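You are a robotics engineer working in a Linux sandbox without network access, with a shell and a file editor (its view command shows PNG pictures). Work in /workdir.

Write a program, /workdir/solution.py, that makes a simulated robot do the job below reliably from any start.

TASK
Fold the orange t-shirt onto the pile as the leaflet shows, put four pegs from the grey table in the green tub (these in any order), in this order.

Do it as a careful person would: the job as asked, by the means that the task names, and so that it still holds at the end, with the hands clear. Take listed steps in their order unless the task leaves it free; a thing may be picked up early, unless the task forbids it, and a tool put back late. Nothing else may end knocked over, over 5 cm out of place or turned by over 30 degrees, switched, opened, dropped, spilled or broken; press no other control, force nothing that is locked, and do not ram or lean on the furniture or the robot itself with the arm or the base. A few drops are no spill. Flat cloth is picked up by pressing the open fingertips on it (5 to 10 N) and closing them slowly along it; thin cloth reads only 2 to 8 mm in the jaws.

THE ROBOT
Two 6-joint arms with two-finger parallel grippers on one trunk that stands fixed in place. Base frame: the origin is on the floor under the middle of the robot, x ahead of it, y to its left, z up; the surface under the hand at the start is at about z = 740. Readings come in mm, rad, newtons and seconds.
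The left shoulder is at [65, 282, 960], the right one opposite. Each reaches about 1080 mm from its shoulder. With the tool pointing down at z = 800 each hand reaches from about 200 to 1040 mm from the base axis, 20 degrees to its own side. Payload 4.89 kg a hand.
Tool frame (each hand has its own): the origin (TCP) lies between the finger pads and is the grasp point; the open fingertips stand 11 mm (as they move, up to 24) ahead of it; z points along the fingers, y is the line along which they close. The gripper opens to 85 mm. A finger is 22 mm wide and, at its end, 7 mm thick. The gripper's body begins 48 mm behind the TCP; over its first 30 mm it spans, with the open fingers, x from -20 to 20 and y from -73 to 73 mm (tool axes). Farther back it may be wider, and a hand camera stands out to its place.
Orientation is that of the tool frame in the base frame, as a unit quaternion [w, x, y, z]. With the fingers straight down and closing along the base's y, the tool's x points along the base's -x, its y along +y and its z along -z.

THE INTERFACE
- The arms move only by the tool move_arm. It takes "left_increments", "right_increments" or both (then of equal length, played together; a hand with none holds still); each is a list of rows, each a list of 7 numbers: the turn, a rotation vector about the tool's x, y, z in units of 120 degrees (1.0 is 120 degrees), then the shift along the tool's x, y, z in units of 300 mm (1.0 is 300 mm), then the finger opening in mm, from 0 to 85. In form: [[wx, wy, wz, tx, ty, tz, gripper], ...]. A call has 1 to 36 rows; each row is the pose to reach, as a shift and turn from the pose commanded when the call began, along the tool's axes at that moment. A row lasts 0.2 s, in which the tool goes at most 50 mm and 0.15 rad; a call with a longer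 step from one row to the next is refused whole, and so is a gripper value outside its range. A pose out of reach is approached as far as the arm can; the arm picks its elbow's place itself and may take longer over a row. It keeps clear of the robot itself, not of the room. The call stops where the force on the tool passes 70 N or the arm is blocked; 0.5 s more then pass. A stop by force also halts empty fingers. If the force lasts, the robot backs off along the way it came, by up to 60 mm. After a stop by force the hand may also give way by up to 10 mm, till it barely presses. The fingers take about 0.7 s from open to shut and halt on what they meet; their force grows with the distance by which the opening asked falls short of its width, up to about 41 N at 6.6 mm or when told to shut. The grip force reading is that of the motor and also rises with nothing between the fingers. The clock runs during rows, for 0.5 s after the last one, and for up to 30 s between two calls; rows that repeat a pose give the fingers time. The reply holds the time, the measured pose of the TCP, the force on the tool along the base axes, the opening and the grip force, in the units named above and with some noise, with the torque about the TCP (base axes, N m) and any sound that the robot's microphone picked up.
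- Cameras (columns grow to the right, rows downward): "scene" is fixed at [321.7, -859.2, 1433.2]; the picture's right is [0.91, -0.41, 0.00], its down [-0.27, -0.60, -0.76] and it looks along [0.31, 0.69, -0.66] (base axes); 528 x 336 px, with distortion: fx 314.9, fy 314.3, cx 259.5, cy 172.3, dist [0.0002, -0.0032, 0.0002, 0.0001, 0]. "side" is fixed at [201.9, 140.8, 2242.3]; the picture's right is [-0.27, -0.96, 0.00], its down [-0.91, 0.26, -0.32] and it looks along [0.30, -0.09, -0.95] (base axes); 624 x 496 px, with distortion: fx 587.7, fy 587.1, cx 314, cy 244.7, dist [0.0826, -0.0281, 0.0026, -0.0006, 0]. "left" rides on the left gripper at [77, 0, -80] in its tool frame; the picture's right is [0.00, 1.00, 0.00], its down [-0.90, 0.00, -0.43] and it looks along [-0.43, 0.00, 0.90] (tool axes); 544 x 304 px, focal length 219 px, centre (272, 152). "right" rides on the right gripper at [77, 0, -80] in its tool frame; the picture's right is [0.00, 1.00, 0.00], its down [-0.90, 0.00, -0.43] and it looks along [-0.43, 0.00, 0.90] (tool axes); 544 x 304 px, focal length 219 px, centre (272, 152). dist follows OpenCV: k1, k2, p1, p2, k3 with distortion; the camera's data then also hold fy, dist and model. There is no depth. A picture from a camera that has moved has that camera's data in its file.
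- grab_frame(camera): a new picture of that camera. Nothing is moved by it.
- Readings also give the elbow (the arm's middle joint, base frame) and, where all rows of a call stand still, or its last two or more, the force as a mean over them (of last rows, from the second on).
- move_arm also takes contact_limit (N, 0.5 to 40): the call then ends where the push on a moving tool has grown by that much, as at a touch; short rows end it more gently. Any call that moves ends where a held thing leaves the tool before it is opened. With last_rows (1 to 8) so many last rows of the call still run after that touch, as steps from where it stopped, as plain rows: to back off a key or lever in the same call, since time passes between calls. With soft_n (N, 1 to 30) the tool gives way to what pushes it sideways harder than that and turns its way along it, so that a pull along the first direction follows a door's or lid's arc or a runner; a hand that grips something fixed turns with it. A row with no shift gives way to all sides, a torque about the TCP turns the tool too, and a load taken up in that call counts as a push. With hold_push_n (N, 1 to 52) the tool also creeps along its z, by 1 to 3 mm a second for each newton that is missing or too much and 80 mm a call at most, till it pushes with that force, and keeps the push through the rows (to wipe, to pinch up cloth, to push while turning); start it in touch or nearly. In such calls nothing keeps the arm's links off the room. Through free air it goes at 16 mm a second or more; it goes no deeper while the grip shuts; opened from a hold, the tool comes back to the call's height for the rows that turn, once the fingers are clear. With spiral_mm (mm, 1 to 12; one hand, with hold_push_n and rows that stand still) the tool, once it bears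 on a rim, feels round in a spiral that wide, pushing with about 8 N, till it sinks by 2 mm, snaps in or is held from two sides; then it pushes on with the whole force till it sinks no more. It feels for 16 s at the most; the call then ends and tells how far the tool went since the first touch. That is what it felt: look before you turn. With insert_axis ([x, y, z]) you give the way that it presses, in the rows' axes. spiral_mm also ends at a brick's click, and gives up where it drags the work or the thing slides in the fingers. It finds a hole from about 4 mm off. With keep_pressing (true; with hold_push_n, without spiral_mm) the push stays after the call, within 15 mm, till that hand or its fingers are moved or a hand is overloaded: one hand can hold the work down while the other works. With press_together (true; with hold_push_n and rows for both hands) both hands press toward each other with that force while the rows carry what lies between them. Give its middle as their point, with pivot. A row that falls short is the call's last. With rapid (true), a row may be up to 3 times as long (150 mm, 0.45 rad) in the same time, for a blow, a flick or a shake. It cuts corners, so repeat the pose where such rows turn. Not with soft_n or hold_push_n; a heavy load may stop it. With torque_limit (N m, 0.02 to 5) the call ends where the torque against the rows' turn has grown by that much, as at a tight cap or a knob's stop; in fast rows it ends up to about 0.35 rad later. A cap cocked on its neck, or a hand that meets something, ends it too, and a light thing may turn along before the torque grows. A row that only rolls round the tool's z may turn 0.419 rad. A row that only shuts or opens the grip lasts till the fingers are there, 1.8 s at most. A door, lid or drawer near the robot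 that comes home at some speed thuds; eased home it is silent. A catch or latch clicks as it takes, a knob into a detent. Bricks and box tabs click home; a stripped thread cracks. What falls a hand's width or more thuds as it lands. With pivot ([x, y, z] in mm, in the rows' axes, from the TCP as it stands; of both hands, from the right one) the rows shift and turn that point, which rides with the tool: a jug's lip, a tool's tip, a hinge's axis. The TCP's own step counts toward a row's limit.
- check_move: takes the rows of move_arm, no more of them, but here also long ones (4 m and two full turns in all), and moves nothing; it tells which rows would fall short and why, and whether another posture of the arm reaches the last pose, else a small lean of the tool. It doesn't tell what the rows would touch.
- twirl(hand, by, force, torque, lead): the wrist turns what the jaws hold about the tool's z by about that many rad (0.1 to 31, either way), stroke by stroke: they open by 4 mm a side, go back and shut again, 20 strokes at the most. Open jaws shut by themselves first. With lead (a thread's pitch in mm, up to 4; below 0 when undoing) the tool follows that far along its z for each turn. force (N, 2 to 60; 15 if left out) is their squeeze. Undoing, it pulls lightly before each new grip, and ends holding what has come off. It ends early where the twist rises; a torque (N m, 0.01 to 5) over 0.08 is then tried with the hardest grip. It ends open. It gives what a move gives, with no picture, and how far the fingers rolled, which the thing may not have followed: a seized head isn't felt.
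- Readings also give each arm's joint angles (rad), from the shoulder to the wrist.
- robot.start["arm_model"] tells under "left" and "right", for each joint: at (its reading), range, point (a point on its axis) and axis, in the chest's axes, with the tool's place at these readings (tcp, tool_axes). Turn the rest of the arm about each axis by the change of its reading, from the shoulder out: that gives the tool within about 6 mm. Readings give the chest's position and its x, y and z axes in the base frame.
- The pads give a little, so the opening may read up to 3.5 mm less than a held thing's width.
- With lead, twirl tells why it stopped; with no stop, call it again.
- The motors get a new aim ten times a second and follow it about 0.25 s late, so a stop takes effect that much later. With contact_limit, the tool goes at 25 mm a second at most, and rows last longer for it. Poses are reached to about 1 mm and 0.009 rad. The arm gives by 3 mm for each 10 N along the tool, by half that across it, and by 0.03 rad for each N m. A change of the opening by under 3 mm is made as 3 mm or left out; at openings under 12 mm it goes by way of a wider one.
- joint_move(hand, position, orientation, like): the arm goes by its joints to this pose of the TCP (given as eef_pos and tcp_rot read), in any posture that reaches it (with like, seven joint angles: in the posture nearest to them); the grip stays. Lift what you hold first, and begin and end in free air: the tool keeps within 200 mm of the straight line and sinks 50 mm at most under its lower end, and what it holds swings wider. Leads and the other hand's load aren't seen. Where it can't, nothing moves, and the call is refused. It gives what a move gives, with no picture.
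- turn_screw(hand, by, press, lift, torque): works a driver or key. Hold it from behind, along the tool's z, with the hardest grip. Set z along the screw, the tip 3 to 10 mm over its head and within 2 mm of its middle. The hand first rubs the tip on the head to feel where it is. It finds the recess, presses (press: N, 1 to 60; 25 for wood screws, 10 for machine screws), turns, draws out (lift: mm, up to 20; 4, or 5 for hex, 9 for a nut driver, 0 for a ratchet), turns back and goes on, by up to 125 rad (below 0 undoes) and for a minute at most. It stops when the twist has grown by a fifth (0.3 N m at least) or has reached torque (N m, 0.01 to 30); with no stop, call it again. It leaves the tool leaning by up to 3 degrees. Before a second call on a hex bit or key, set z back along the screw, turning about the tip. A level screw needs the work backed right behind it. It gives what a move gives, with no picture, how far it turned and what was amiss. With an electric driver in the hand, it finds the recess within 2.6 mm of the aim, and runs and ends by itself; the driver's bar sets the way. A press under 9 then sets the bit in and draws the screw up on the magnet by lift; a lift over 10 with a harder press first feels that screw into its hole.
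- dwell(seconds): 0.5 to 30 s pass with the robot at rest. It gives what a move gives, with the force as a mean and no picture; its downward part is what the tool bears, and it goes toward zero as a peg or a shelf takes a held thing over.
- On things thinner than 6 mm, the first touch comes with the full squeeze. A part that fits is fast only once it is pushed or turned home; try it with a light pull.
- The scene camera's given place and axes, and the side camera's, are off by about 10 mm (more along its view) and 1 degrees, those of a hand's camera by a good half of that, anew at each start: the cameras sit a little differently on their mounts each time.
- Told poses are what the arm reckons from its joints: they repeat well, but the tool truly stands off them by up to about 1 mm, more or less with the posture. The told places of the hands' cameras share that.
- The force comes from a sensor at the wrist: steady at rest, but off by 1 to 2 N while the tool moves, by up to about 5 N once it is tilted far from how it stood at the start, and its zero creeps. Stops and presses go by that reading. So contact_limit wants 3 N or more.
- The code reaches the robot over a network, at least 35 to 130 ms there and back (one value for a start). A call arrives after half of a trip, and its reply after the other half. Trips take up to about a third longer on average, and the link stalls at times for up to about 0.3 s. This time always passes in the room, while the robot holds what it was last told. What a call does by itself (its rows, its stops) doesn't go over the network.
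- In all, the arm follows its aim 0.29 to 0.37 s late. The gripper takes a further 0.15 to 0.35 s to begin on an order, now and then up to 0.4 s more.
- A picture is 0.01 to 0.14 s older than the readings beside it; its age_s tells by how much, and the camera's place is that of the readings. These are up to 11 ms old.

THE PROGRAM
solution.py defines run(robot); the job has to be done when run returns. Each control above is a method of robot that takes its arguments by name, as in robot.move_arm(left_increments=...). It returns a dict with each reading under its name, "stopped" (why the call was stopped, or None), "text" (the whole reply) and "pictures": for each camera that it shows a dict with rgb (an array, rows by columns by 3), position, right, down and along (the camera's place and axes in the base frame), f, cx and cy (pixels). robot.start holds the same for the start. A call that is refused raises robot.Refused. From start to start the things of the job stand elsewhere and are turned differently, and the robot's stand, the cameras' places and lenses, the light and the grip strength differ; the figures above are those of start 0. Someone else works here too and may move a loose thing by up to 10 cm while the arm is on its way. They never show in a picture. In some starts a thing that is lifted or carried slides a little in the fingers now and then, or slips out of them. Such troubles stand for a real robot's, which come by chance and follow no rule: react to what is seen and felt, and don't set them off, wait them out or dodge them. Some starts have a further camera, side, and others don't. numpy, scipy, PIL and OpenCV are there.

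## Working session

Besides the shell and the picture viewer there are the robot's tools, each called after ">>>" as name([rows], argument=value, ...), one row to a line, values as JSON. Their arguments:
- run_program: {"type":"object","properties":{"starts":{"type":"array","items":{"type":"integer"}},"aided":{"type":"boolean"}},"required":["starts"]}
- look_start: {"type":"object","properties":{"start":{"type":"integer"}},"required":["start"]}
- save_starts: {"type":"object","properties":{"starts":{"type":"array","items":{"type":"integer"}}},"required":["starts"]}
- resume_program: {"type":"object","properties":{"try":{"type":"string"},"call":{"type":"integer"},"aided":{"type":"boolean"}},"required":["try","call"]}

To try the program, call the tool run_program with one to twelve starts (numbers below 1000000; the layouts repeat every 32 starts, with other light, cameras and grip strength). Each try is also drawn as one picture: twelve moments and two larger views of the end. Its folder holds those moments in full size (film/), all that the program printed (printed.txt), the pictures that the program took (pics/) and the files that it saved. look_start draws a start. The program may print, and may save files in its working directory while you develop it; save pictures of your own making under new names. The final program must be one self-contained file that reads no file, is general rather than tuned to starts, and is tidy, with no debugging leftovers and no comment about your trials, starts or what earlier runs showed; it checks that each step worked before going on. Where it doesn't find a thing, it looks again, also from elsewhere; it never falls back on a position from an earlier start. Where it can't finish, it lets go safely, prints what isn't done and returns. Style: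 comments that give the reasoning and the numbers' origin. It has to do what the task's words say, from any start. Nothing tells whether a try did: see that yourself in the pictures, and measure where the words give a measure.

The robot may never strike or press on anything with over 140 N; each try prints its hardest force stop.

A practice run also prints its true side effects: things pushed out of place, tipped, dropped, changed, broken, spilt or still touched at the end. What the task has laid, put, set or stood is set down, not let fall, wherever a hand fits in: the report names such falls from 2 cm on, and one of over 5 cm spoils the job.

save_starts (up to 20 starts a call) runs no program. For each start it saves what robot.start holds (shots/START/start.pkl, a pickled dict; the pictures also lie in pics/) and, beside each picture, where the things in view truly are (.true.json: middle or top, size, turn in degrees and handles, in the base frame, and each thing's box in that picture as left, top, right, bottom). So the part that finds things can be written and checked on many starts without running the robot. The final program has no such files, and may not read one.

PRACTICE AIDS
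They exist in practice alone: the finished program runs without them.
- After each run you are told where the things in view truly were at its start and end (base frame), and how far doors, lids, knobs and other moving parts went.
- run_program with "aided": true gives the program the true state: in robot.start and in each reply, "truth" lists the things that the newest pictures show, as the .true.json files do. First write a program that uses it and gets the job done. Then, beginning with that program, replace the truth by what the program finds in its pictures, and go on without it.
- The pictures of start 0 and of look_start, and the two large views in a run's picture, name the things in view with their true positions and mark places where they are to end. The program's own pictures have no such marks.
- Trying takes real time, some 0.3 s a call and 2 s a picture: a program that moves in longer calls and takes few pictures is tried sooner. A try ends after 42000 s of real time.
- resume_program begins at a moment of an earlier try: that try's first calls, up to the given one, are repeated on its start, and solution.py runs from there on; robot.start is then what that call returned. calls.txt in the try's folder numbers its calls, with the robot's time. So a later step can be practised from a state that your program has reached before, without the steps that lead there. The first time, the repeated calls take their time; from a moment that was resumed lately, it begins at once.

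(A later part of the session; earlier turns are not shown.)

```bash
cd /workdir; ls; ls dev runs; cat dev/lib.py; cat dev/e4.py
```

```text
dev
pics
runs
shots
solution.py
start0
dev:
dry.py
e1.py
e2.py
e3.py
e4.py
kin.py
lib.py
mont.py
tile.py
tops.py
truth.py
vis.py

runs:
003_start3
004_start12
004_start3
004_start4
004_start8
005_start1
005_start13
005_start17
005_start19
005_start2
005_start20
005_start22
005_start25
005_start29
005_start3
005_start6
005_start8
006_start13
006_start17
006_start19
006_start2
006_start20
006_start22
006_start25
006_start27
006_start28
006_start29
006_start6
006_start8
import numpy as np, cv2, time
from scipy.spatial.transform import Rotation as Rot, Slerp
HANDS=('left','right')
TABLE=740.0
DOWN=np.array([[-1.,0,0],[0,1,0],[0,0,-1]])
def rz(a): return Rot.from_euler('z',a,degrees=True).as_matrix()
def rax(ax,a):
    ax=np.asarray(ax,float); return Rot.from_rotvec(ax/np.linalg.norm(ax)*np.radians(a)).as_matrix()
def V(*a): return np.array(a,float)
def qmat(q): return Rot.from_quat([q[1],q[2],q[3],q[0]]).as_matrix()
class Rig:
    def __init__(s,robot):
        s.robot=robot; s.last=robot.start; s.pose={}; s.grip={}; s.n=0
        for h in HANDS:
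            s.sync(h); w=s.last[h+'_grip_width']; s.grip[h]=min(85.,w) if w>12 else 0.
        s.t0=time.time()
    def meas(s,h): return V(*s.last[h+'_eef_pos']),qmat(s.last[h+'_tcp_rot'])
    def sync(s,h): s.pose[h]=s.meas(h)
    def rows(s,h,path):
        p0,R0=s.pose[h]; out=[]
        for p,R,g in path:
            w=Rot.from_matrix(R0.T@R).as_rotvec()/np.radians(120); t=R0.T@(p-p0)/300
            out.append([*map(float,w),*map(float,t),float(np.clip(g,0,85))])
        return out
    def play(s,paths,tag='',**kw):
        n=max(len(p) for p in paths.values())
        paths={h:list(p)+[p[-1]]*(n-len(p)) for h,p in paths.items()}
        k=-(-n//36); size=-(-n//k)
        for i in range(0,n,size):
            t=time.time(); ts=s.last['t']
            r=s.robot.move_arm(**{h+'_increments':s.rows(h,p[i:i+size]) for h,p in paths.items()},**kw)
            s.last=r
            for h,p in paths.items():
                e=p[i:i+size][-1]; s.pose[h]=(e[0],e[1]); s.grip[h]=e[2]
                if r['stopped'] or 'hold_push_n' in kw or np.linalg.norm(s.meas(h)[0]-e[0])>6: s.sync(h)
            s.n+=1
            if tag.startswith("pinch") or r["stopped"] or "out of reach" in r["text"]: print(f"[{tag}] t={r['t']:.1f} real={time.time()-t:.1f}", *[f"{h[0]}:{np.round(r[h+'_eef_pos'],1)} F{np.round(r[h+'_contact_force'],1)} w{r[h+'_grip_width']} g{r[h+'_finger_force']}" for h in paths], r['stopped'] or '',flush=True)
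            extra=[l for l in r['text'].split('\n') if not l.startswith(('t:','left_','right_','chest','left joints','right joints'))]
            if extra: print("   ",str(extra)[:150])
            if r['stopped']: break
        return s.last
    def go(s,targets,speed=200,turn=35,**kw):
        """targets: hand -> list of (p,R,g) way points (None keeps)"""
        targets={h:(t if isinstance(t,list) else [t]) for h,t in targets.items()}
        cur={h:(*s.pose[h],s.grip[h]) for h in targets}; paths={h:[] for h in targets}
        for i in range(max(len(t) for t in targets.values())):
            nxt={}
            n=1
            for h,t in targets.items():
                e=t[min(i,len(t)-1)]; e=[c if x is None else x for x,c in zip(e,cur[h])]; nxt[h]=e
                a=np.degrees(Rot.from_matrix(cur[h][1].T@e[1]).magnitude())
                n=max(n,int(np.ceil(np.linalg.norm(e[0]-cur[h][0])/(speed*.2)-1e-6)),int(np.ceil(a/(turn*.2)-1e-6)))
            for h in targets:
                c,e=cur[h],nxt[h]; w=Rot.from_matrix(c[1].T@e[1]).as_rotvec()
                for k in range(1,n+1):
                    f=k/n; paths[h].append((c[0]+(e[0]-c[0])*f,c[1]@Rot.from_rotvec(w*f).as_matrix(),c[2]+(e[2]-c[2])*f))
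            cur=nxt
        return s.play(paths,**kw)
    def snap(s,*cams):
        out=[]
        for c in cams:
            r=s.robot.grab_frame(camera=c); out.append(r['pictures'][c]); s.pic=r
        return out
    def shirt(s):
        for r in (getattr(s,'pic',{}),s.last,s.robot.start):
            for t in r.get('truth',[]) or []:
                if isinstance(t,dict) and t['name']=='orange t-shirt': return t

class Frame:
    def __init__(s,o,yaw):
        s.o=V(o[0],o[1],TABLE); s.yaw=yaw; s.M=rz(yaw); s.u=s.M[:,0]; s.v=s.M[:,1]
    def P(s,a,b,z): return s.o+s.M@V(a,b,z)
    def R(s,yaw=0,lean=None):
        """lean: (du,dv) degrees by which the hand's back leans toward +u,+v"""
        R=rz(yaw)@DOWN
        if lean is not None and np.hypot(*lean)>0: R=rax([-lean[1],lean[0],0],np.hypot(*lean))@R
        return s.M@R
def look_pose(F,a,b,h,yaw=0):
    R=F.R(yaw)@rax([0,1,0],12)
    return F.P(a,b,h)-R@V(77,0,-80),R,85
def truth_of(r,name):
    return [x for x in r['truth'] if x['name']==name]
def true_frame(r):
    c=np.array(truth_of(r,'orange t-shirt')[0]['own_corners']); hem=(c[0]+c[1])/2; top=(c[2]+c[3])/2
    return Frame(hem,np.degrees(np.arctan2(*(top-hem)[1::-1])))
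def pinch(g,spots,w=30,force=7,z=27,rows=5,hover=70):
    """spots: hand -> (p on table, R)"""
    up=lambda p,h:V(p[0],p[1],TABLE+h)
    g.go({h:[(up(p,hover),R,w),(up(p,z+8),R,w),(up(p,z),R,w)] for h,(p,R) in spots.items()},speed=230,turn=40,tag='approach')
    return g.go({h:[(None,None,w)]*3+[(None,None,x) for x in np.linspace(w,0,rows+1)[1:]] for h in spots},hold_push_n=force,tag='pinch')
KEYS={(574.7, 304.2, 1059.6): 0, (580.3, 167.7, 1059.1): 1, (672.7, 409.3, 1076.4): 2, (647.3, 310.6, 1021.6): 3, (612.8, 358.8, 1011.3): 4, (636.8, 289.9, 988.5): 5, (647.8, 295.7, 985.9): 6, (589.2, 308.3, 1005.5): 7, (585.4, 240.5, 987.2): 8, (616.3, 404.7, 987.6): 9, (557.0, 243.9, 1057.3): 10, (560.0, -16.1, 1050.4): 11, (656.9, 285.1, 1027.9): 12, (641.3, 320.1, 1062.6): 13, (656.9, 316.1, 1008.1): 14, (545.0, 256.9, 1065.8): 15, (667.6, 342.9, 997.8): 16, (638.0, 276.7, 1041.3): 17, (516.6, 217.6, 994.2): 18, (525.1, 195.2, 1077.9): 19, (547.4, 301.1, 1062.6): 20, (598.6, 236.4, 1029.5): 21, (631.2, 357.1, 992.4): 22, (543.8, 326.2, 1038.3): 23, (642.4, 373.8, 1066.0): 24, (576.2, 356.9, 1008.3): 25, (587.7, 279.5, 1012.9): 26, (617.5, 354.8, 1069.9): 27, (523.9, 474.8, 1077.4): 28, (586.7, 328.2, 1009.3): 29, (567.4, 359.3, 1080.8): 30, (643.0, 350.6, 1077.5): 31}
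UP=V(0,0,1)
def arm_points(h,p,R):
    """analytic posture; returns (spare reach, capsules)"""
    s=1 if h=='left' else -1; base=V(60,420*s,960); z=R[:,2]; W=p-242*z; d=W-base
    r=np.hypot(d[0],d[1]); q=np.arctan2(d[1],d[0])+s*np.arcsin(min(1,134/r))
    e=V(np.cos(q),np.sin(q),0); n=V(-e[1],e[0],0); a5=np.cross(z,n); a5/=np.linalg.norm(a5); n=n*s
    w2=W-100*a5; x,y=(w2-base)@e,w2[2]-base[2]; L=np.hypot(x,y); spare=817-L; L=min(L,816.9)
    t=np.arctan2(y,x)+np.arccos(np.clip((425**2+L*L-392**2)/(2*425*L),-1,1)); el=base+425*(e*np.cos(t)+UP*np.sin(t)); w1=w2+127*n
    caps=[(base-138*n,el-138*n,56),(el-150*n,el-20*n,60),(el-7*n,w1,42),(w1+15*n,w2,44),(w2-15*a5,W,44),(W-15*z,p-100*z,44),
          (p-65*z-45*R[:,1],p-65*z+45*R[:,1],26),(p-80*z,p-85*z+77*R[:,0],24),(p-60*z,p+10*z,18)]
    return spare,caps
def clearance(A,B):
    t=np.linspace(0,1,12)[:,None]
    f=lambda C:(np.vstack([a+(b-a)*t for a,b,_ in C]),np.repeat([r for *_,r in C],len(t)))
    (P,r),(Q,s)=f(A),f(B)
    return (np.linalg.norm(P[:,None]-Q[None],axis=2)-r[:,None]-s[None]).min()
PV={1:(24,-5,3),2:(28,-4,3),3:(32,2,0),4:(33,5,0),5:(24,-6,0),6:(20,-4,4)}
VAR={28:(1,'two'),2:(2,'two'),6:(3,'two'),8:(4,'two'),13:(5,'two'),19:(6,'two'),29:(1,'sleeve'),17:(2,'sleeve'),22:(3,'sleeve'),25:(1,'corner'),20:(2,'corner'),27:(4,'corner')}
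def hand_R(h,out,lean=0,back=0):
    """closing along out (unit, horizontal); hand's back leans toward out by lean"""
    y=np.array(out,float); x=np.cross(y,-UP)
    want=V(-1,0.6 if h=='left' else -0.6,0)
    if x@want<0: x,y=-x,-y
    R=np.stack([x,y,-UP],1)
    return rax(np.cross(UP,out),lean)@R
def reach(h,tip,R):
    for k in range(0,40,2):
        Q=rax([0,-1,0],k)@R if k else R
        if arm_points(h,tip-24*Q[:,2],Q)[0]>8: break
    return tip-24*Q[:,2],Q
def edge_pinch(g,spots,pv):
    """spots: hand -> (point on the edge, outward direction)"""
    inner,outer,tilt=pv; w=inner-outer; way={}; shut={}
    for h,(e,out) in spots.items():
        c=e-out*(inner+outer)/2; c[2]=TABLE; R=hand_R(h,out,tilt)
        way[h]=[(*reach(h,c+UP*z,R),w) for z in (50,9,1)]
    g.go(way,speed=230,turn=40,tag='approach')
    for h,(e,out) in spots.items():
        p,R=g.pose[h]
        shut[h]=[(p,R,w)]*2+[(p-out*(w-x)/2,R,x) for x in np.linspace(w,0,7)[1:]]+[(p-out*w/2,R,0)]*2
    return g.play(shut,hold_push_n=7,tag='pinch')
def release(g,outs,w=36):
    way={}
    for h,out in outs.items():
        p,R=g.pose[h]; y=R[:,1]*np.sign(R[:,1]@out); lift=max(0,-y[2])*w/2
        q=p+y*w/2+UP*2*lift
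        way[h]=[(p+(q-p)*f,R,w) for f in (.1,.3,.6,1)]+[(*reach(h,q+24*R[:,2]+UP*d+out*min(d,25),rax(np.cross(UP,out),-d*.22)@R),w) for d in (8,18,30,45,60,75,90)]
    g.go(way,speed=240,turn=42,tag='release')
def look(g,F,a,h=480):
    g.go({'left':(V(480,480,1040),F.R(0),85),'right':(V(480,-480,1040),F.R(0),85)},speed=240,turn=40)
    g.go({'left':look_pose(F,a,0,h)},speed=240,turn=40,tag='look'); g.snap('left')
    t=truth_of(g.pic,'orange t-shirt')[0]; print('top',t['top_z']); 
    g.go({'left':(V(480,480,1040),F.R(0),85)},speed=240,turn=40)
    return t
def run(robot):
    g=Rig(robot); F=true_frame(robot.start); P=F.P
    k=KEYS[tuple(robot.start['left_eef_pos'])]; pv,mode=VAR[k]; pv=PV[pv]; print(k,pv,mode); inner=pv[0]
    b=153; S={'left':1,'right':-1}
    edge_pinch(g,{h:(P(0,S[h]*b,0),-F.u) for h in HANDS},pv)
    R0={h:hand_R(h,-F.u) for h in HANDS}
    def at(h,a,z,t=0): return (*reach(h,P(a,S[h]*b,z),rax(F.v,t)@R0[h]),0)
    e=425-inner
    g.go({h:[at(h,130,130),at(h,260,310),at(h,250,440),at(h,-20,440),at(h,200,210),at(h,e-40,35,15),at(h,e,6,20)] for h in HANDS},speed=240,tag='flip')
    release(g,{h:F.u for h in HANDS}); g.snap('left','right')
    t=look(g,F,130); c=np.array(t['own_corners']); n=np.array(t['neck']); d=(c[0]+c[1])/2-n
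    G=Frame(n,np.degrees(np.arctan2(d[1],d[0]))); P=G.P; print('length',np.hypot(d[0],d[1]))
    if t['lies_open']<.9: return
    loc=lambda p:G.M.T@(p-G.o)
    for s in (1,-1):
        tips=[loc(p) for p in c[2:]]; tip=max(tips,key=lambda p:p[1]*s); tip[2]=0
        hb=max(loc(p)[1]*s for p in c[:2])
        d=V(.485,.875*s,0); cu=V(.875,-.485*s,0)
        sl=(tip+cu*13,d); co=(V(375,s*hb,0),V(0,s,0))
        own,other=('left','right') if s>0 else ('right','left')
        moves={'two':[{own:co,other:sl}],'sleeve':[{own:sl},{own:co}],'corner':[{own:co},{own:sl}]}[mode]
        for m in moves:
            g.go({h:(P(*e[:2],200),hand_R(h,G.M@o),40) if False else (*reach(h,P(*e[:2],120),hand_R(h,G.M@o)),40) for h,(e,o) in m.items()},speed=240,turn=40)
            edge_pinch(g,{h:(P(*e),G.M@o) for h,(e,o) in m.items()},pv)
            way={}; outs={}
            for h,(e,o) in m.items():
                x=e-o*inner; bi=x[1]*s; be=198-bi; cb=(bi+be)/2; r=(bi-be)/2; R=hand_R(h,G.M@o); way[h]=[]
                ang=np.degrees(np.arctan2(o[0],abs(o[1]))); o2=G.M@V(o[0],-o[1],0); outs[h]=o2
                for f in np.linspace(0,1,11)[1:]:
                    th=np.pi*f; Q=rax(np.cross(UP,o2),40*f)@rz(s*2*ang*f)@R
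                    way[h].append((*reach(h,P(x[0],s*(cb+r*np.cos(th)),2+.8*r*np.sin(th)+11*f),Q),0))
            g.go(way,speed=200,turn=42,tag='fold'); g.snap(*m,'side')
            release(g,outs)
            g.go({h:(g.pose[h][0]+V(-50,0,60),hand_R(h,outs[h]),None) for h in m},speed=240,turn=42)
            look(g,G,130,420)
```

```bash
cd /workdir; cat dev/tops.py dev/vis.py dev/tile.py dev/truth.py dev/dry.py; ls runs/006_start28/pics runs/006_start28
```

```text
import sys,glob,os; sys.path.insert(0,'dev')
from vis import *
# usage: tops.py out run idx(-1 last left pic) starts...
out,run,idx=sys.argv[1],sys.argv[2],int(sys.argv[3]); ims=[]
for s in sys.argv[4:]:
    f=sorted(glob.glob(f'runs/{run}_start{s}/pics/*_left.png'))[idx]; p=load(f)
    c=np.array(p['position']); im=top(p,(c[0]+100,c[1]),(270,300),res=1.3,grid=0)
    cv2.putText(im,s,(5,20),0,.7,(0,255,255),2); ims.append(im)
while len(ims)%4: ims.append(ims[0]*0)
cv2.imwrite(out,np.vstack([np.hstack(ims[i:i+4]) for i in range(0,len(ims),4)]))
import numpy as np, cv2, json
def load(f):
    p=json.load(open(f[:-4]+'.json')); p['rgb']=cv2.imread(f)[...,::-1].copy(); return p
def project(p,X):
    d=X-np.array(p['position']); z=d@np.array(p['along']); z=np.where(z>1,z,np.nan)
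    x=d@np.array(p['right'])/z; y=d@np.array(p['down'])/z
    if 'dist' in p:
        k1,k2,p1,p2,k3=p['dist']; r=x*x+y*y; k=1+r*(k1+r*(k2+r*k3))
        x,y=x*k+2*p1*x*y+p2*(r+2*x*x), y*k+p1*(r+2*y*y)+2*p2*x*y
    return np.nan_to_num(p['f']*x+p['cx']-.5,nan=-1e3),np.nan_to_num(p.get('fy',p['f'])*y+p['cy']-.5,nan=-1e3)
def top(p,c,half=(330,330),z=742,res=1.,yaw=0,grid=50):
    a=np.arange(half[0],-half[0],-res); b=np.arange(half[1],-half[1],-res)
    A,B=np.meshgrid(a,b,indexing='ij'); cs,sn=np.cos(np.radians(yaw)),np.sin(np.radians(yaw))
    X=np.stack([c[0]+A*cs-B*sn,c[1]+A*sn+B*cs,A*0+z],-1)
    u,v=project(p,X); im=cv2.remap(p['rgb'][...,::-1].copy(),u.astype('f'),v.astype('f'),cv2.INTER_CUBIC)
    if grid:
        for i in range(-10,11):
            for j in range(-10,11):
                cv2.drawMarker(im,(int((half[1]-j*grid)/res),int((half[0]-i*grid)/res)),(255,255,0) if i or j else (0,0,255),cv2.MARKER_CROSS,5,1)
    return im
import sys,cv2,numpy as np,os
out=sys.argv[1]; cols=int(sys.argv[2]); w=int(sys.argv[3]); ims=[]
for f in sys.argv[4:]:
    im=cv2.imread(f); s=w/im.shape[1]; im=cv2.resize(im,None,fx=s,fy=s,interpolation=cv2.INTER_CUBIC if s>1 else cv2.INTER_AREA)[:,:w]
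    cv2.putText(im,'/'.join(f.split('/')[-3::2])[:-4],(5,16),0,.5,(0,255,255),1); ims.append(im)
rows=[]
for i in range(0,len(ims),cols):
    r=ims[i:i+cols]; h=max(a.shape[0] for a in r); row=np.zeros((h,w*cols,3),np.uint8)
    for j,a in enumerate(r): row[:a.shape[0],j*w:j*w+a.shape[1]]=a
    rows.append(row)
cv2.imwrite(out,np.vstack(rows))
import json,glob
def truth(i):
    th={}
    for f in glob.glob(f'/workdir/shots/{i}/pics/*.true.json'):
        for t in json.load(open(f))['things']:
            if 'top' not in t: th[(t['name'],tuple(t['centre']))]=t
    return {'truth':list(th.values())}
"""kinematic dry run: checks row limits, reach and clearance"""
import sys,pickle,io,contextlib; sys.path.insert(0,'/workdir'); sys.path.insert(0,'/workdir/dev')
import numpy as np
from scipy.spatial.transform import Rotation as Rot
import solution as S, lib
from truth import truth
class Fake:
    def __init__(s,i):
        s.start=pickle.load(open(f'/workdir/shots/{i}/start.pkl','rb')); s.start['truth']=truth(i)['truth']; s.r=dict(s.start); s.n=0; s.worst=(999,0); s.sp=(999,0); s.rows=0
        t=[dict(x) for x in s.start['truth']]; F=lib.true_frame(s.start)
        for x in t:
            if x['name']=='orange t-shirt': x['own_corners']=[F.P(428,166,2),F.P(428,-166,2),F.P(83,-253,2),F.P(83,253,2)]; x['neck']=F.P(-5,0,2)
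        s.r['truth']=t
    def move_arm(s,left_increments=None,right_increments=None,**kw):
        s.n+=1; paths={}
        for h,rows in (('left',left_increments),('right',right_increments)):
            p0,R0=np.array(s.r[h+'_eef_pos']),lib.qmat(s.r[h+'_tcp_rot']); paths[h]=[(p0,R0)]
            for r in rows or []:
                p=p0+R0@np.array(r[3:6])*300; R=R0@Rot.from_rotvec(np.array(r[:3])*np.radians(120)).as_matrix()
                assert np.linalg.norm(p-paths[h][-1][0])<=50.01 and Rot.from_matrix(R.T@paths[h][-1][1]).magnitude()<=.1501,(s.n,h,'step')
                paths[h].append((p,R))
            if rows:
                assert len(rows)<=36
                q=Rot.from_matrix(R).as_quat(); s.r[h+'_eef_pos']=list(p); s.r[h+'_tcp_rot']=[q[3],*q[:3]]; s.r[h+'_grip_width']=max(3,r[6])
        n=max(map(len,paths.values())); s.rows+=n+1.5
        for k in range(n):
            a,b=[lib.arm_points(h,*paths[h][min(k,len(paths[h])-1)]) for h in lib.HANDS]
            s.worst=min(s.worst,(round(lib.clearance(a[1],b[1])),s.n)); s.sp=min(s.sp,(round(min(a[0],b[0])),s.n))
        return dict(s.r)
    def grab_frame(s,camera): return dict(s.r)
for i in map(int,sys.argv[1:]):
    f=Fake(i)
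    with contextlib.redirect_stdout(io.StringIO()): S.run(f)
    print(i,'calls',f.n,'time',round(f.rows*.2),'clear',f.worst,'spare',f.sp)
runs/006_start28:
calls.txt
film
film.png
pics
printed.txt
solution.py

runs/006_start28/pics:
000_left.json
000_left.png
000_right.json
000_right.png
000_scene.json
000_scene.png
000_side.json
000_side.png
007_left.json
007_left.png
008_right.json
008_right.png
012_left.json
012_left.png
021_left.json
021_left.png
022_right.json
022_right.png
023_side.json
023_side.png
030_left.json
030_left.png
038_right.json
038_right.png
039_left.json
039_left.png
040_side.json
040_side.png
047_left.json
047_left.png
```

```bash
cd /workdir; python3 dev/tops.py /tmp/a.png 006 -1 28 2 6 8 13 19 29 17 22 25 20 27
```

```text
(no output)
```

View /tmp/a.png

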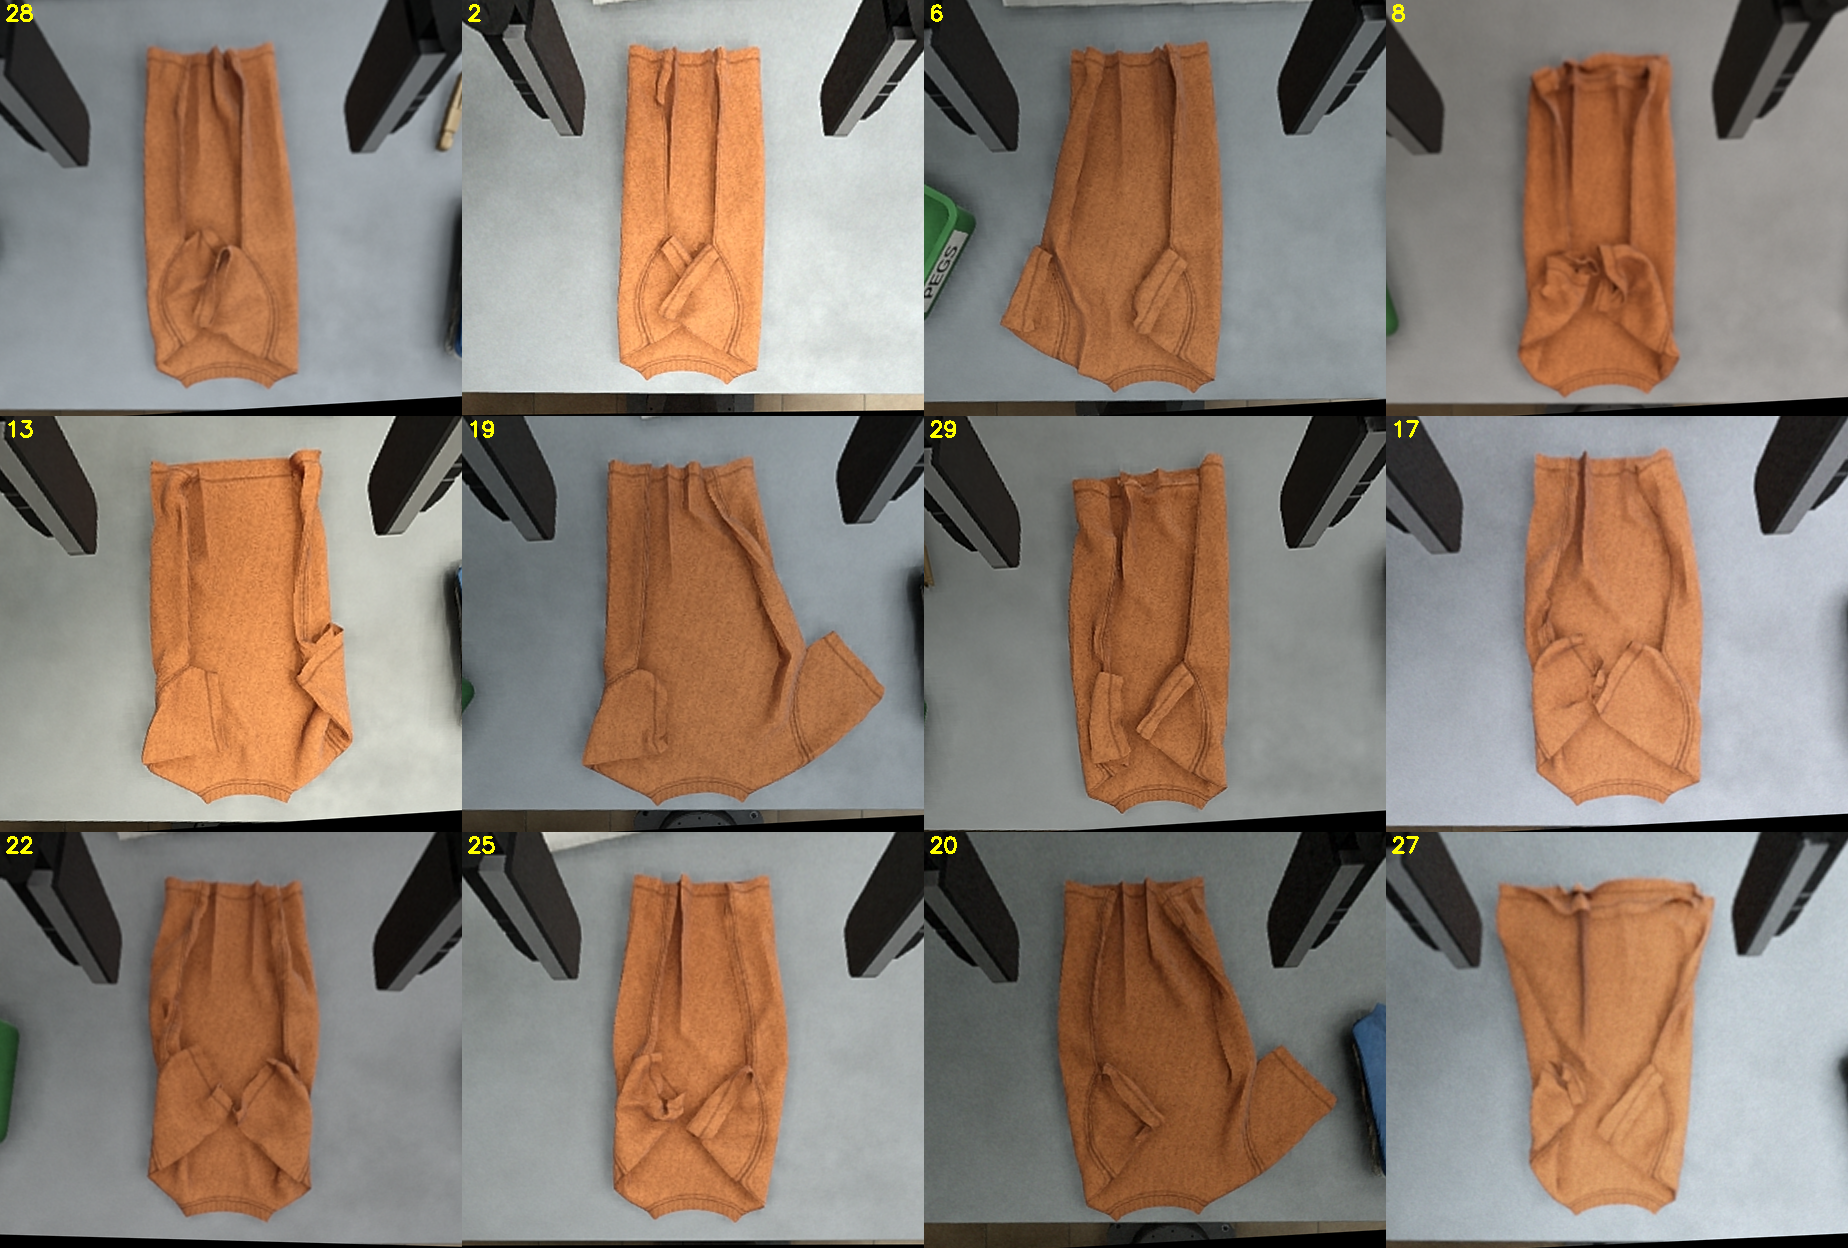

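```bash
cd /workdir; python3 dev/tops.py /tmp/a.png 006 2 28 2 6 8 13 19 29 17 22 25 20 27; for s in 28 2; do cat runs/006_start$s/printed.txt; done
```

```text
28 (24, -5, 3) two
[pinch] t=6.2 real=182.5 l:[404.8 212.1 765.9] F[-1.5 -0.6  4. ] w4.8 g4.0 r:[421.1 -92.9 765.7] F[-1.2  0.3  3.8] w2.8 g20.8 
top 765.0
length 423.79830108201236
[pinch] t=37.4 real=121.3 l:[746.1 217.4 766.2] F[-0.3  1.   7.7] w2.4 g20.4 r:[487.6 265.7 766.4] F[0.4 2.1 6.5] w4.4 g4.1 
top 773.0
[pinch] t=65.4 real=212.6 r:[759.8 -58.5 766. ] F[0.6 0.3 5.8] w4.4 g20.4 l:[ 483.9 -158.4  767.3] F[ 0.5 -1.4  7.1] w4.8 g6.4 
top 784.0
2 (28, -4, 3) two
[pinch] t=6.2 real=193.0 l:[307.4 150.7 765.7] F[-0.8  0.4  8.2] w5.2 g2.9 r:[ 309.  -155.   765.5] F[-3.1 -1.  10.6] w4.8 g3.1 
top 756.0
length 429.0419559903204
[pinch] t=35.1 real=109.5 l:[641.9 133.6 766. ] F[0.4 1.5 6.5] w4.4 g3.4 r:[359.4 208.5 766.6] F[0.4 1.8 6.7] w4.4 g9.4 
top 768.0
[pinch] t=60.9 real=152.1 r:[ 644.9 -135.7  765.8] F[-0.5 -2.4  7. ] w6.0 g8.3 l:[ 357.3 -224.2  766.7] F[ 1.3 -2.2  6.7] w4.8 g5.3 
top 778.0
```

View /tmp/a.png

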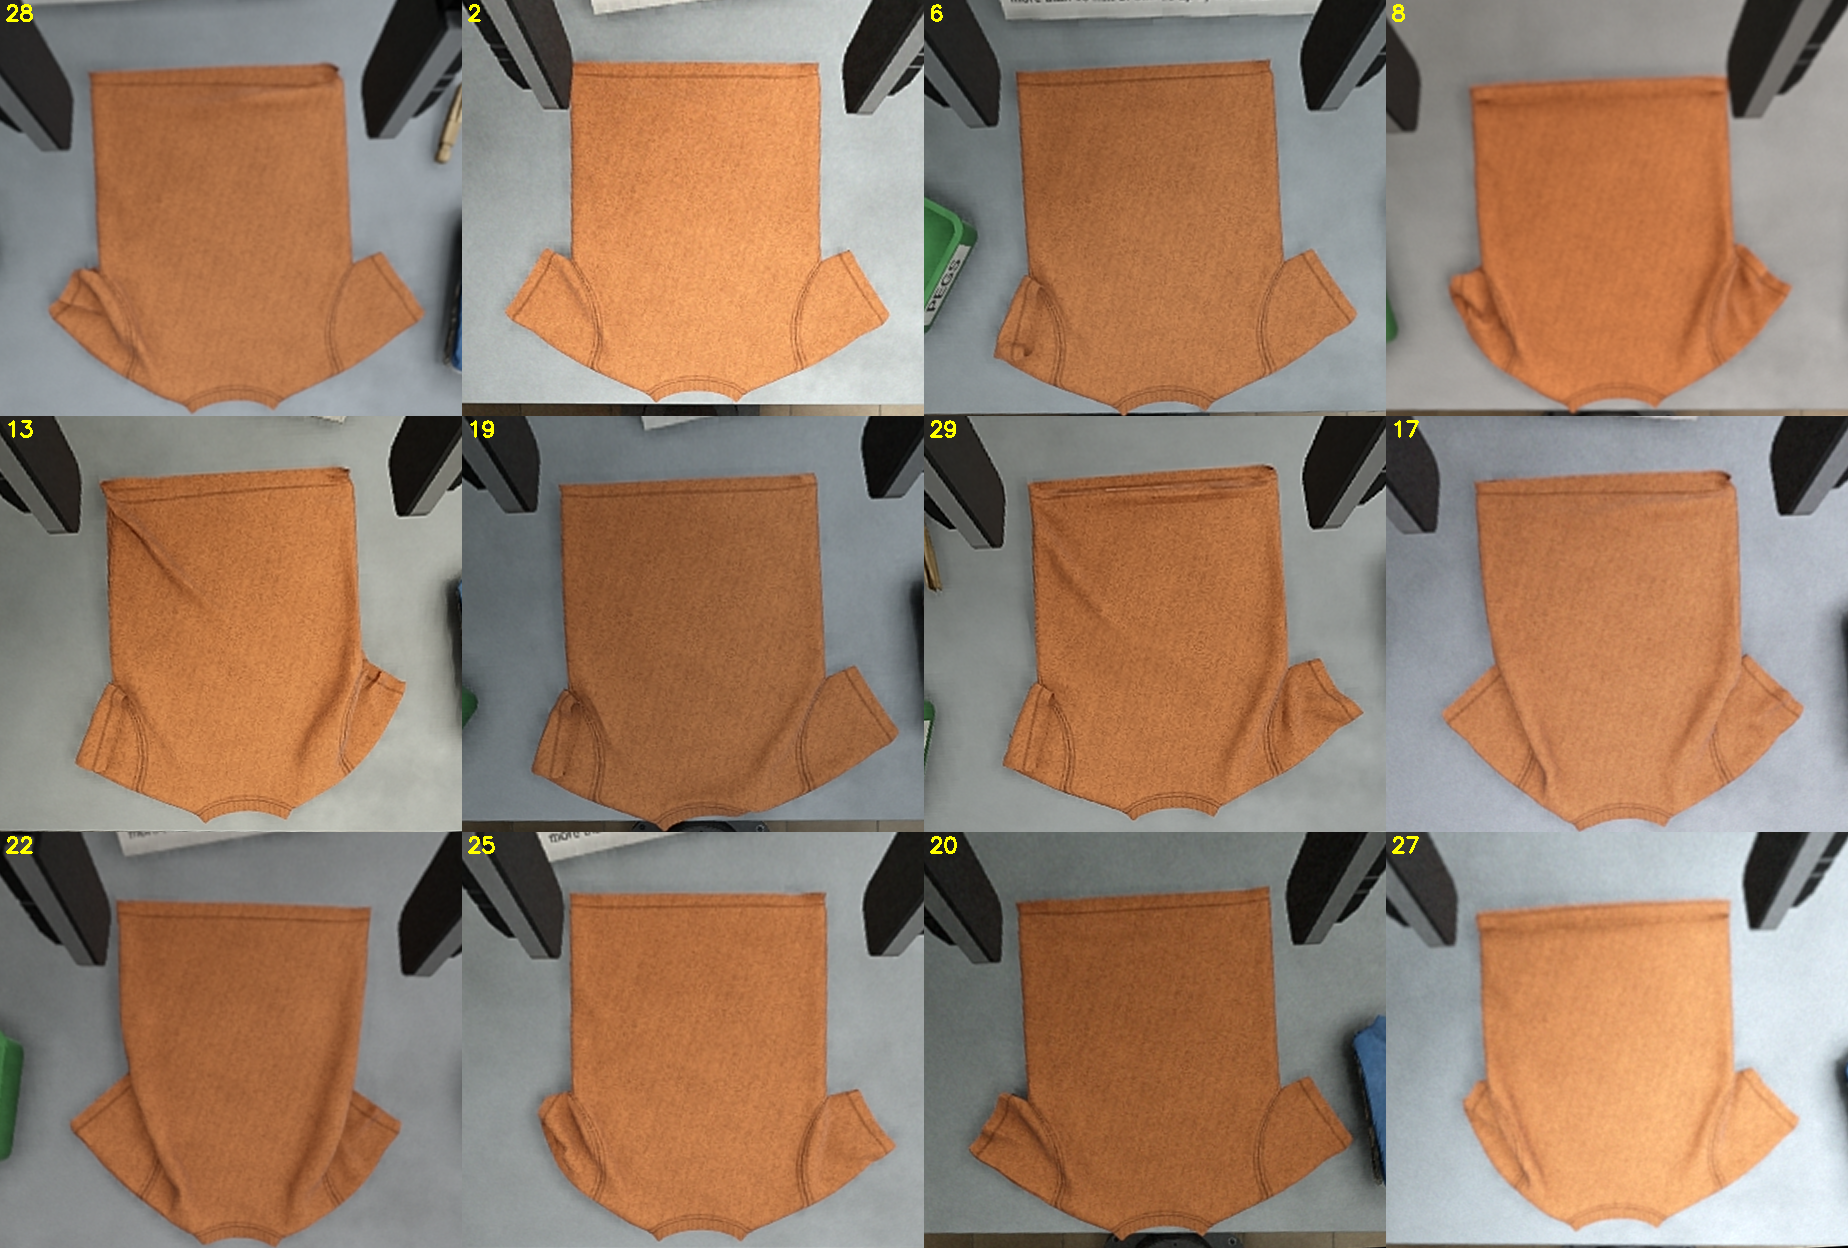

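```bash
cd /workdir; ls runs/006_start2/pics/*.png runs/006_start2/film; tail -12 runs/006_start2/calls.txt; python3 dev/tile.py /tmp/a.png 2 900 runs/006_start2/pics/021_left.png runs/006_start2/pics/022_right.png runs/006_start2/pics/030_left.png runs/006_start2/pics/047_left.png
```

```text
runs/006_start2/pics/000_left.png
runs/006_start2/pics/000_right.png
runs/006_start2/pics/000_scene.png
runs/006_start2/pics/000_side.png
runs/006_start2/pics/007_left.png
runs/006_start2/pics/008_right.png
runs/006_start2/pics/012_left.png
runs/006_start2/pics/021_left.png
runs/006_start2/pics/022_right.png
runs/006_start2/pics/023_side.png
runs/006_start2/pics/029_left.png
runs/006_start2/pics/038_right.png
runs/006_start2/pics/039_left.png
runs/006_start2/pics/040_side.png
runs/006_start2/pics/047_left.png

runs/006_start2/film:
00_0s.png
01_6s.png
02_14s.png
03_26s.png
04_32s.png
05_38s.png
06_45s.png
07_52s.png
08_58s.png
09_69s.png
10_75s.png
11_78s.png
25 58.2 s move_arm
26 60.9 s move_arm
27 63.7 s move_arm
28 63.8 s grab_frame
29 63.9 s grab_frame
30 64.0 s grab_frame
31 67.8 s move_arm
32 69.1 s move_arm
33 72.0 s move_arm
34 75.0 s move_arm
35 75.0 s grab_frame
36 78.0 s move_arm[ WARN:0@0.026] global loadsave.cpp:275 findDecoder imread_('runs/006_start2/pics/030_left.png'): can't open/read file: check file path/integrity
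Traceback (most recent call last):
  File "/workdir/dev/tile.py", line 4, in <module>
    im=cv2.imread(f); s=w/im.shape[1]; im=cv2.resize(im,None,fx=s,fy=s,interpolation=cv2.INTER_CUBIC if s>1 else cv2.INTER_AREA)[:,:w]
                          ^^^^^^^^
AttributeError: 'NoneType' object has no attribute 'shape'
```

View /tmp/a.png

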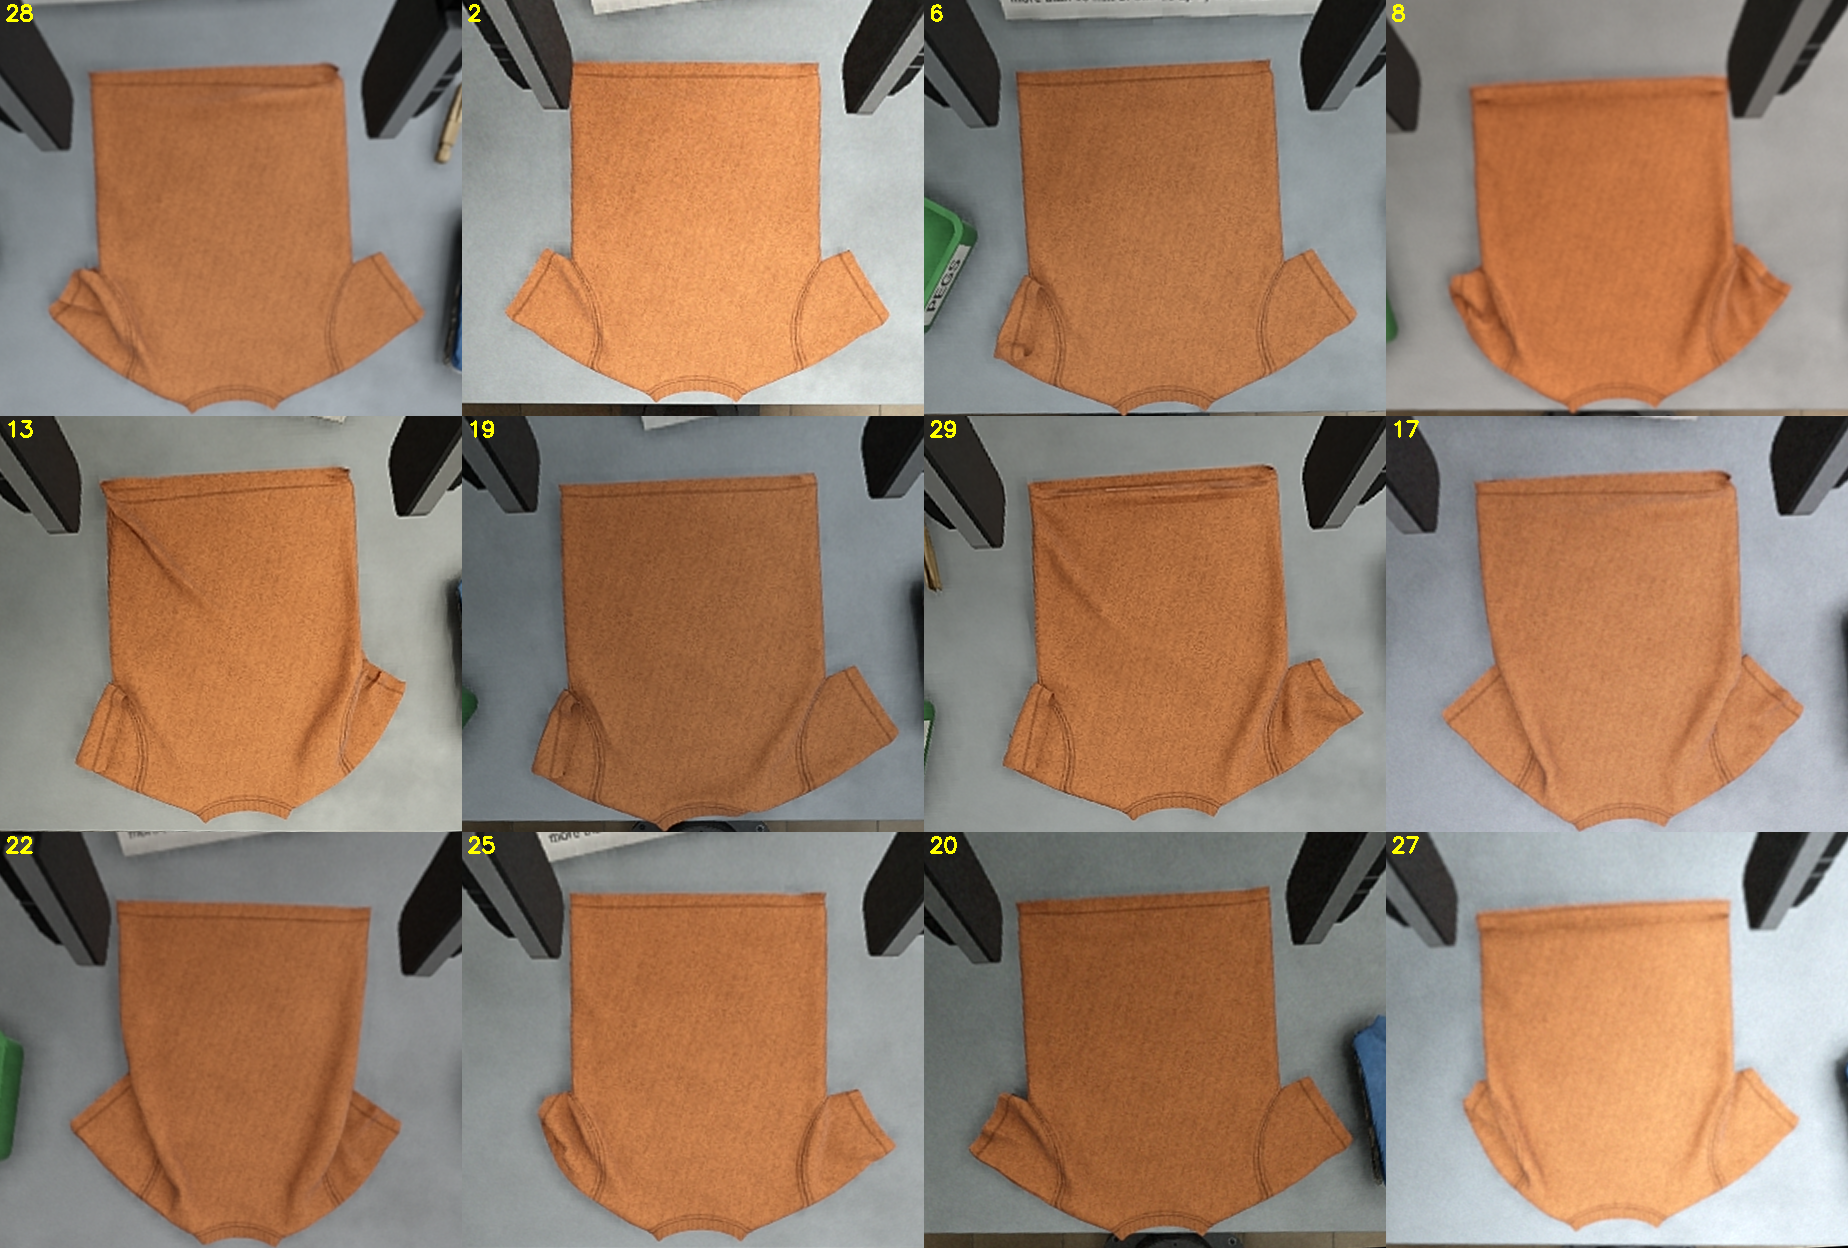

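```bash
cd /workdir; python3 dev/tile.py /tmp/b.png 2 800 runs/006_start2/pics/021_left.png runs/006_start2/pics/022_right.png runs/006_start2/pics/029_left.png runs/006_start2/pics/047_left.png
```

```text
(no output)
```

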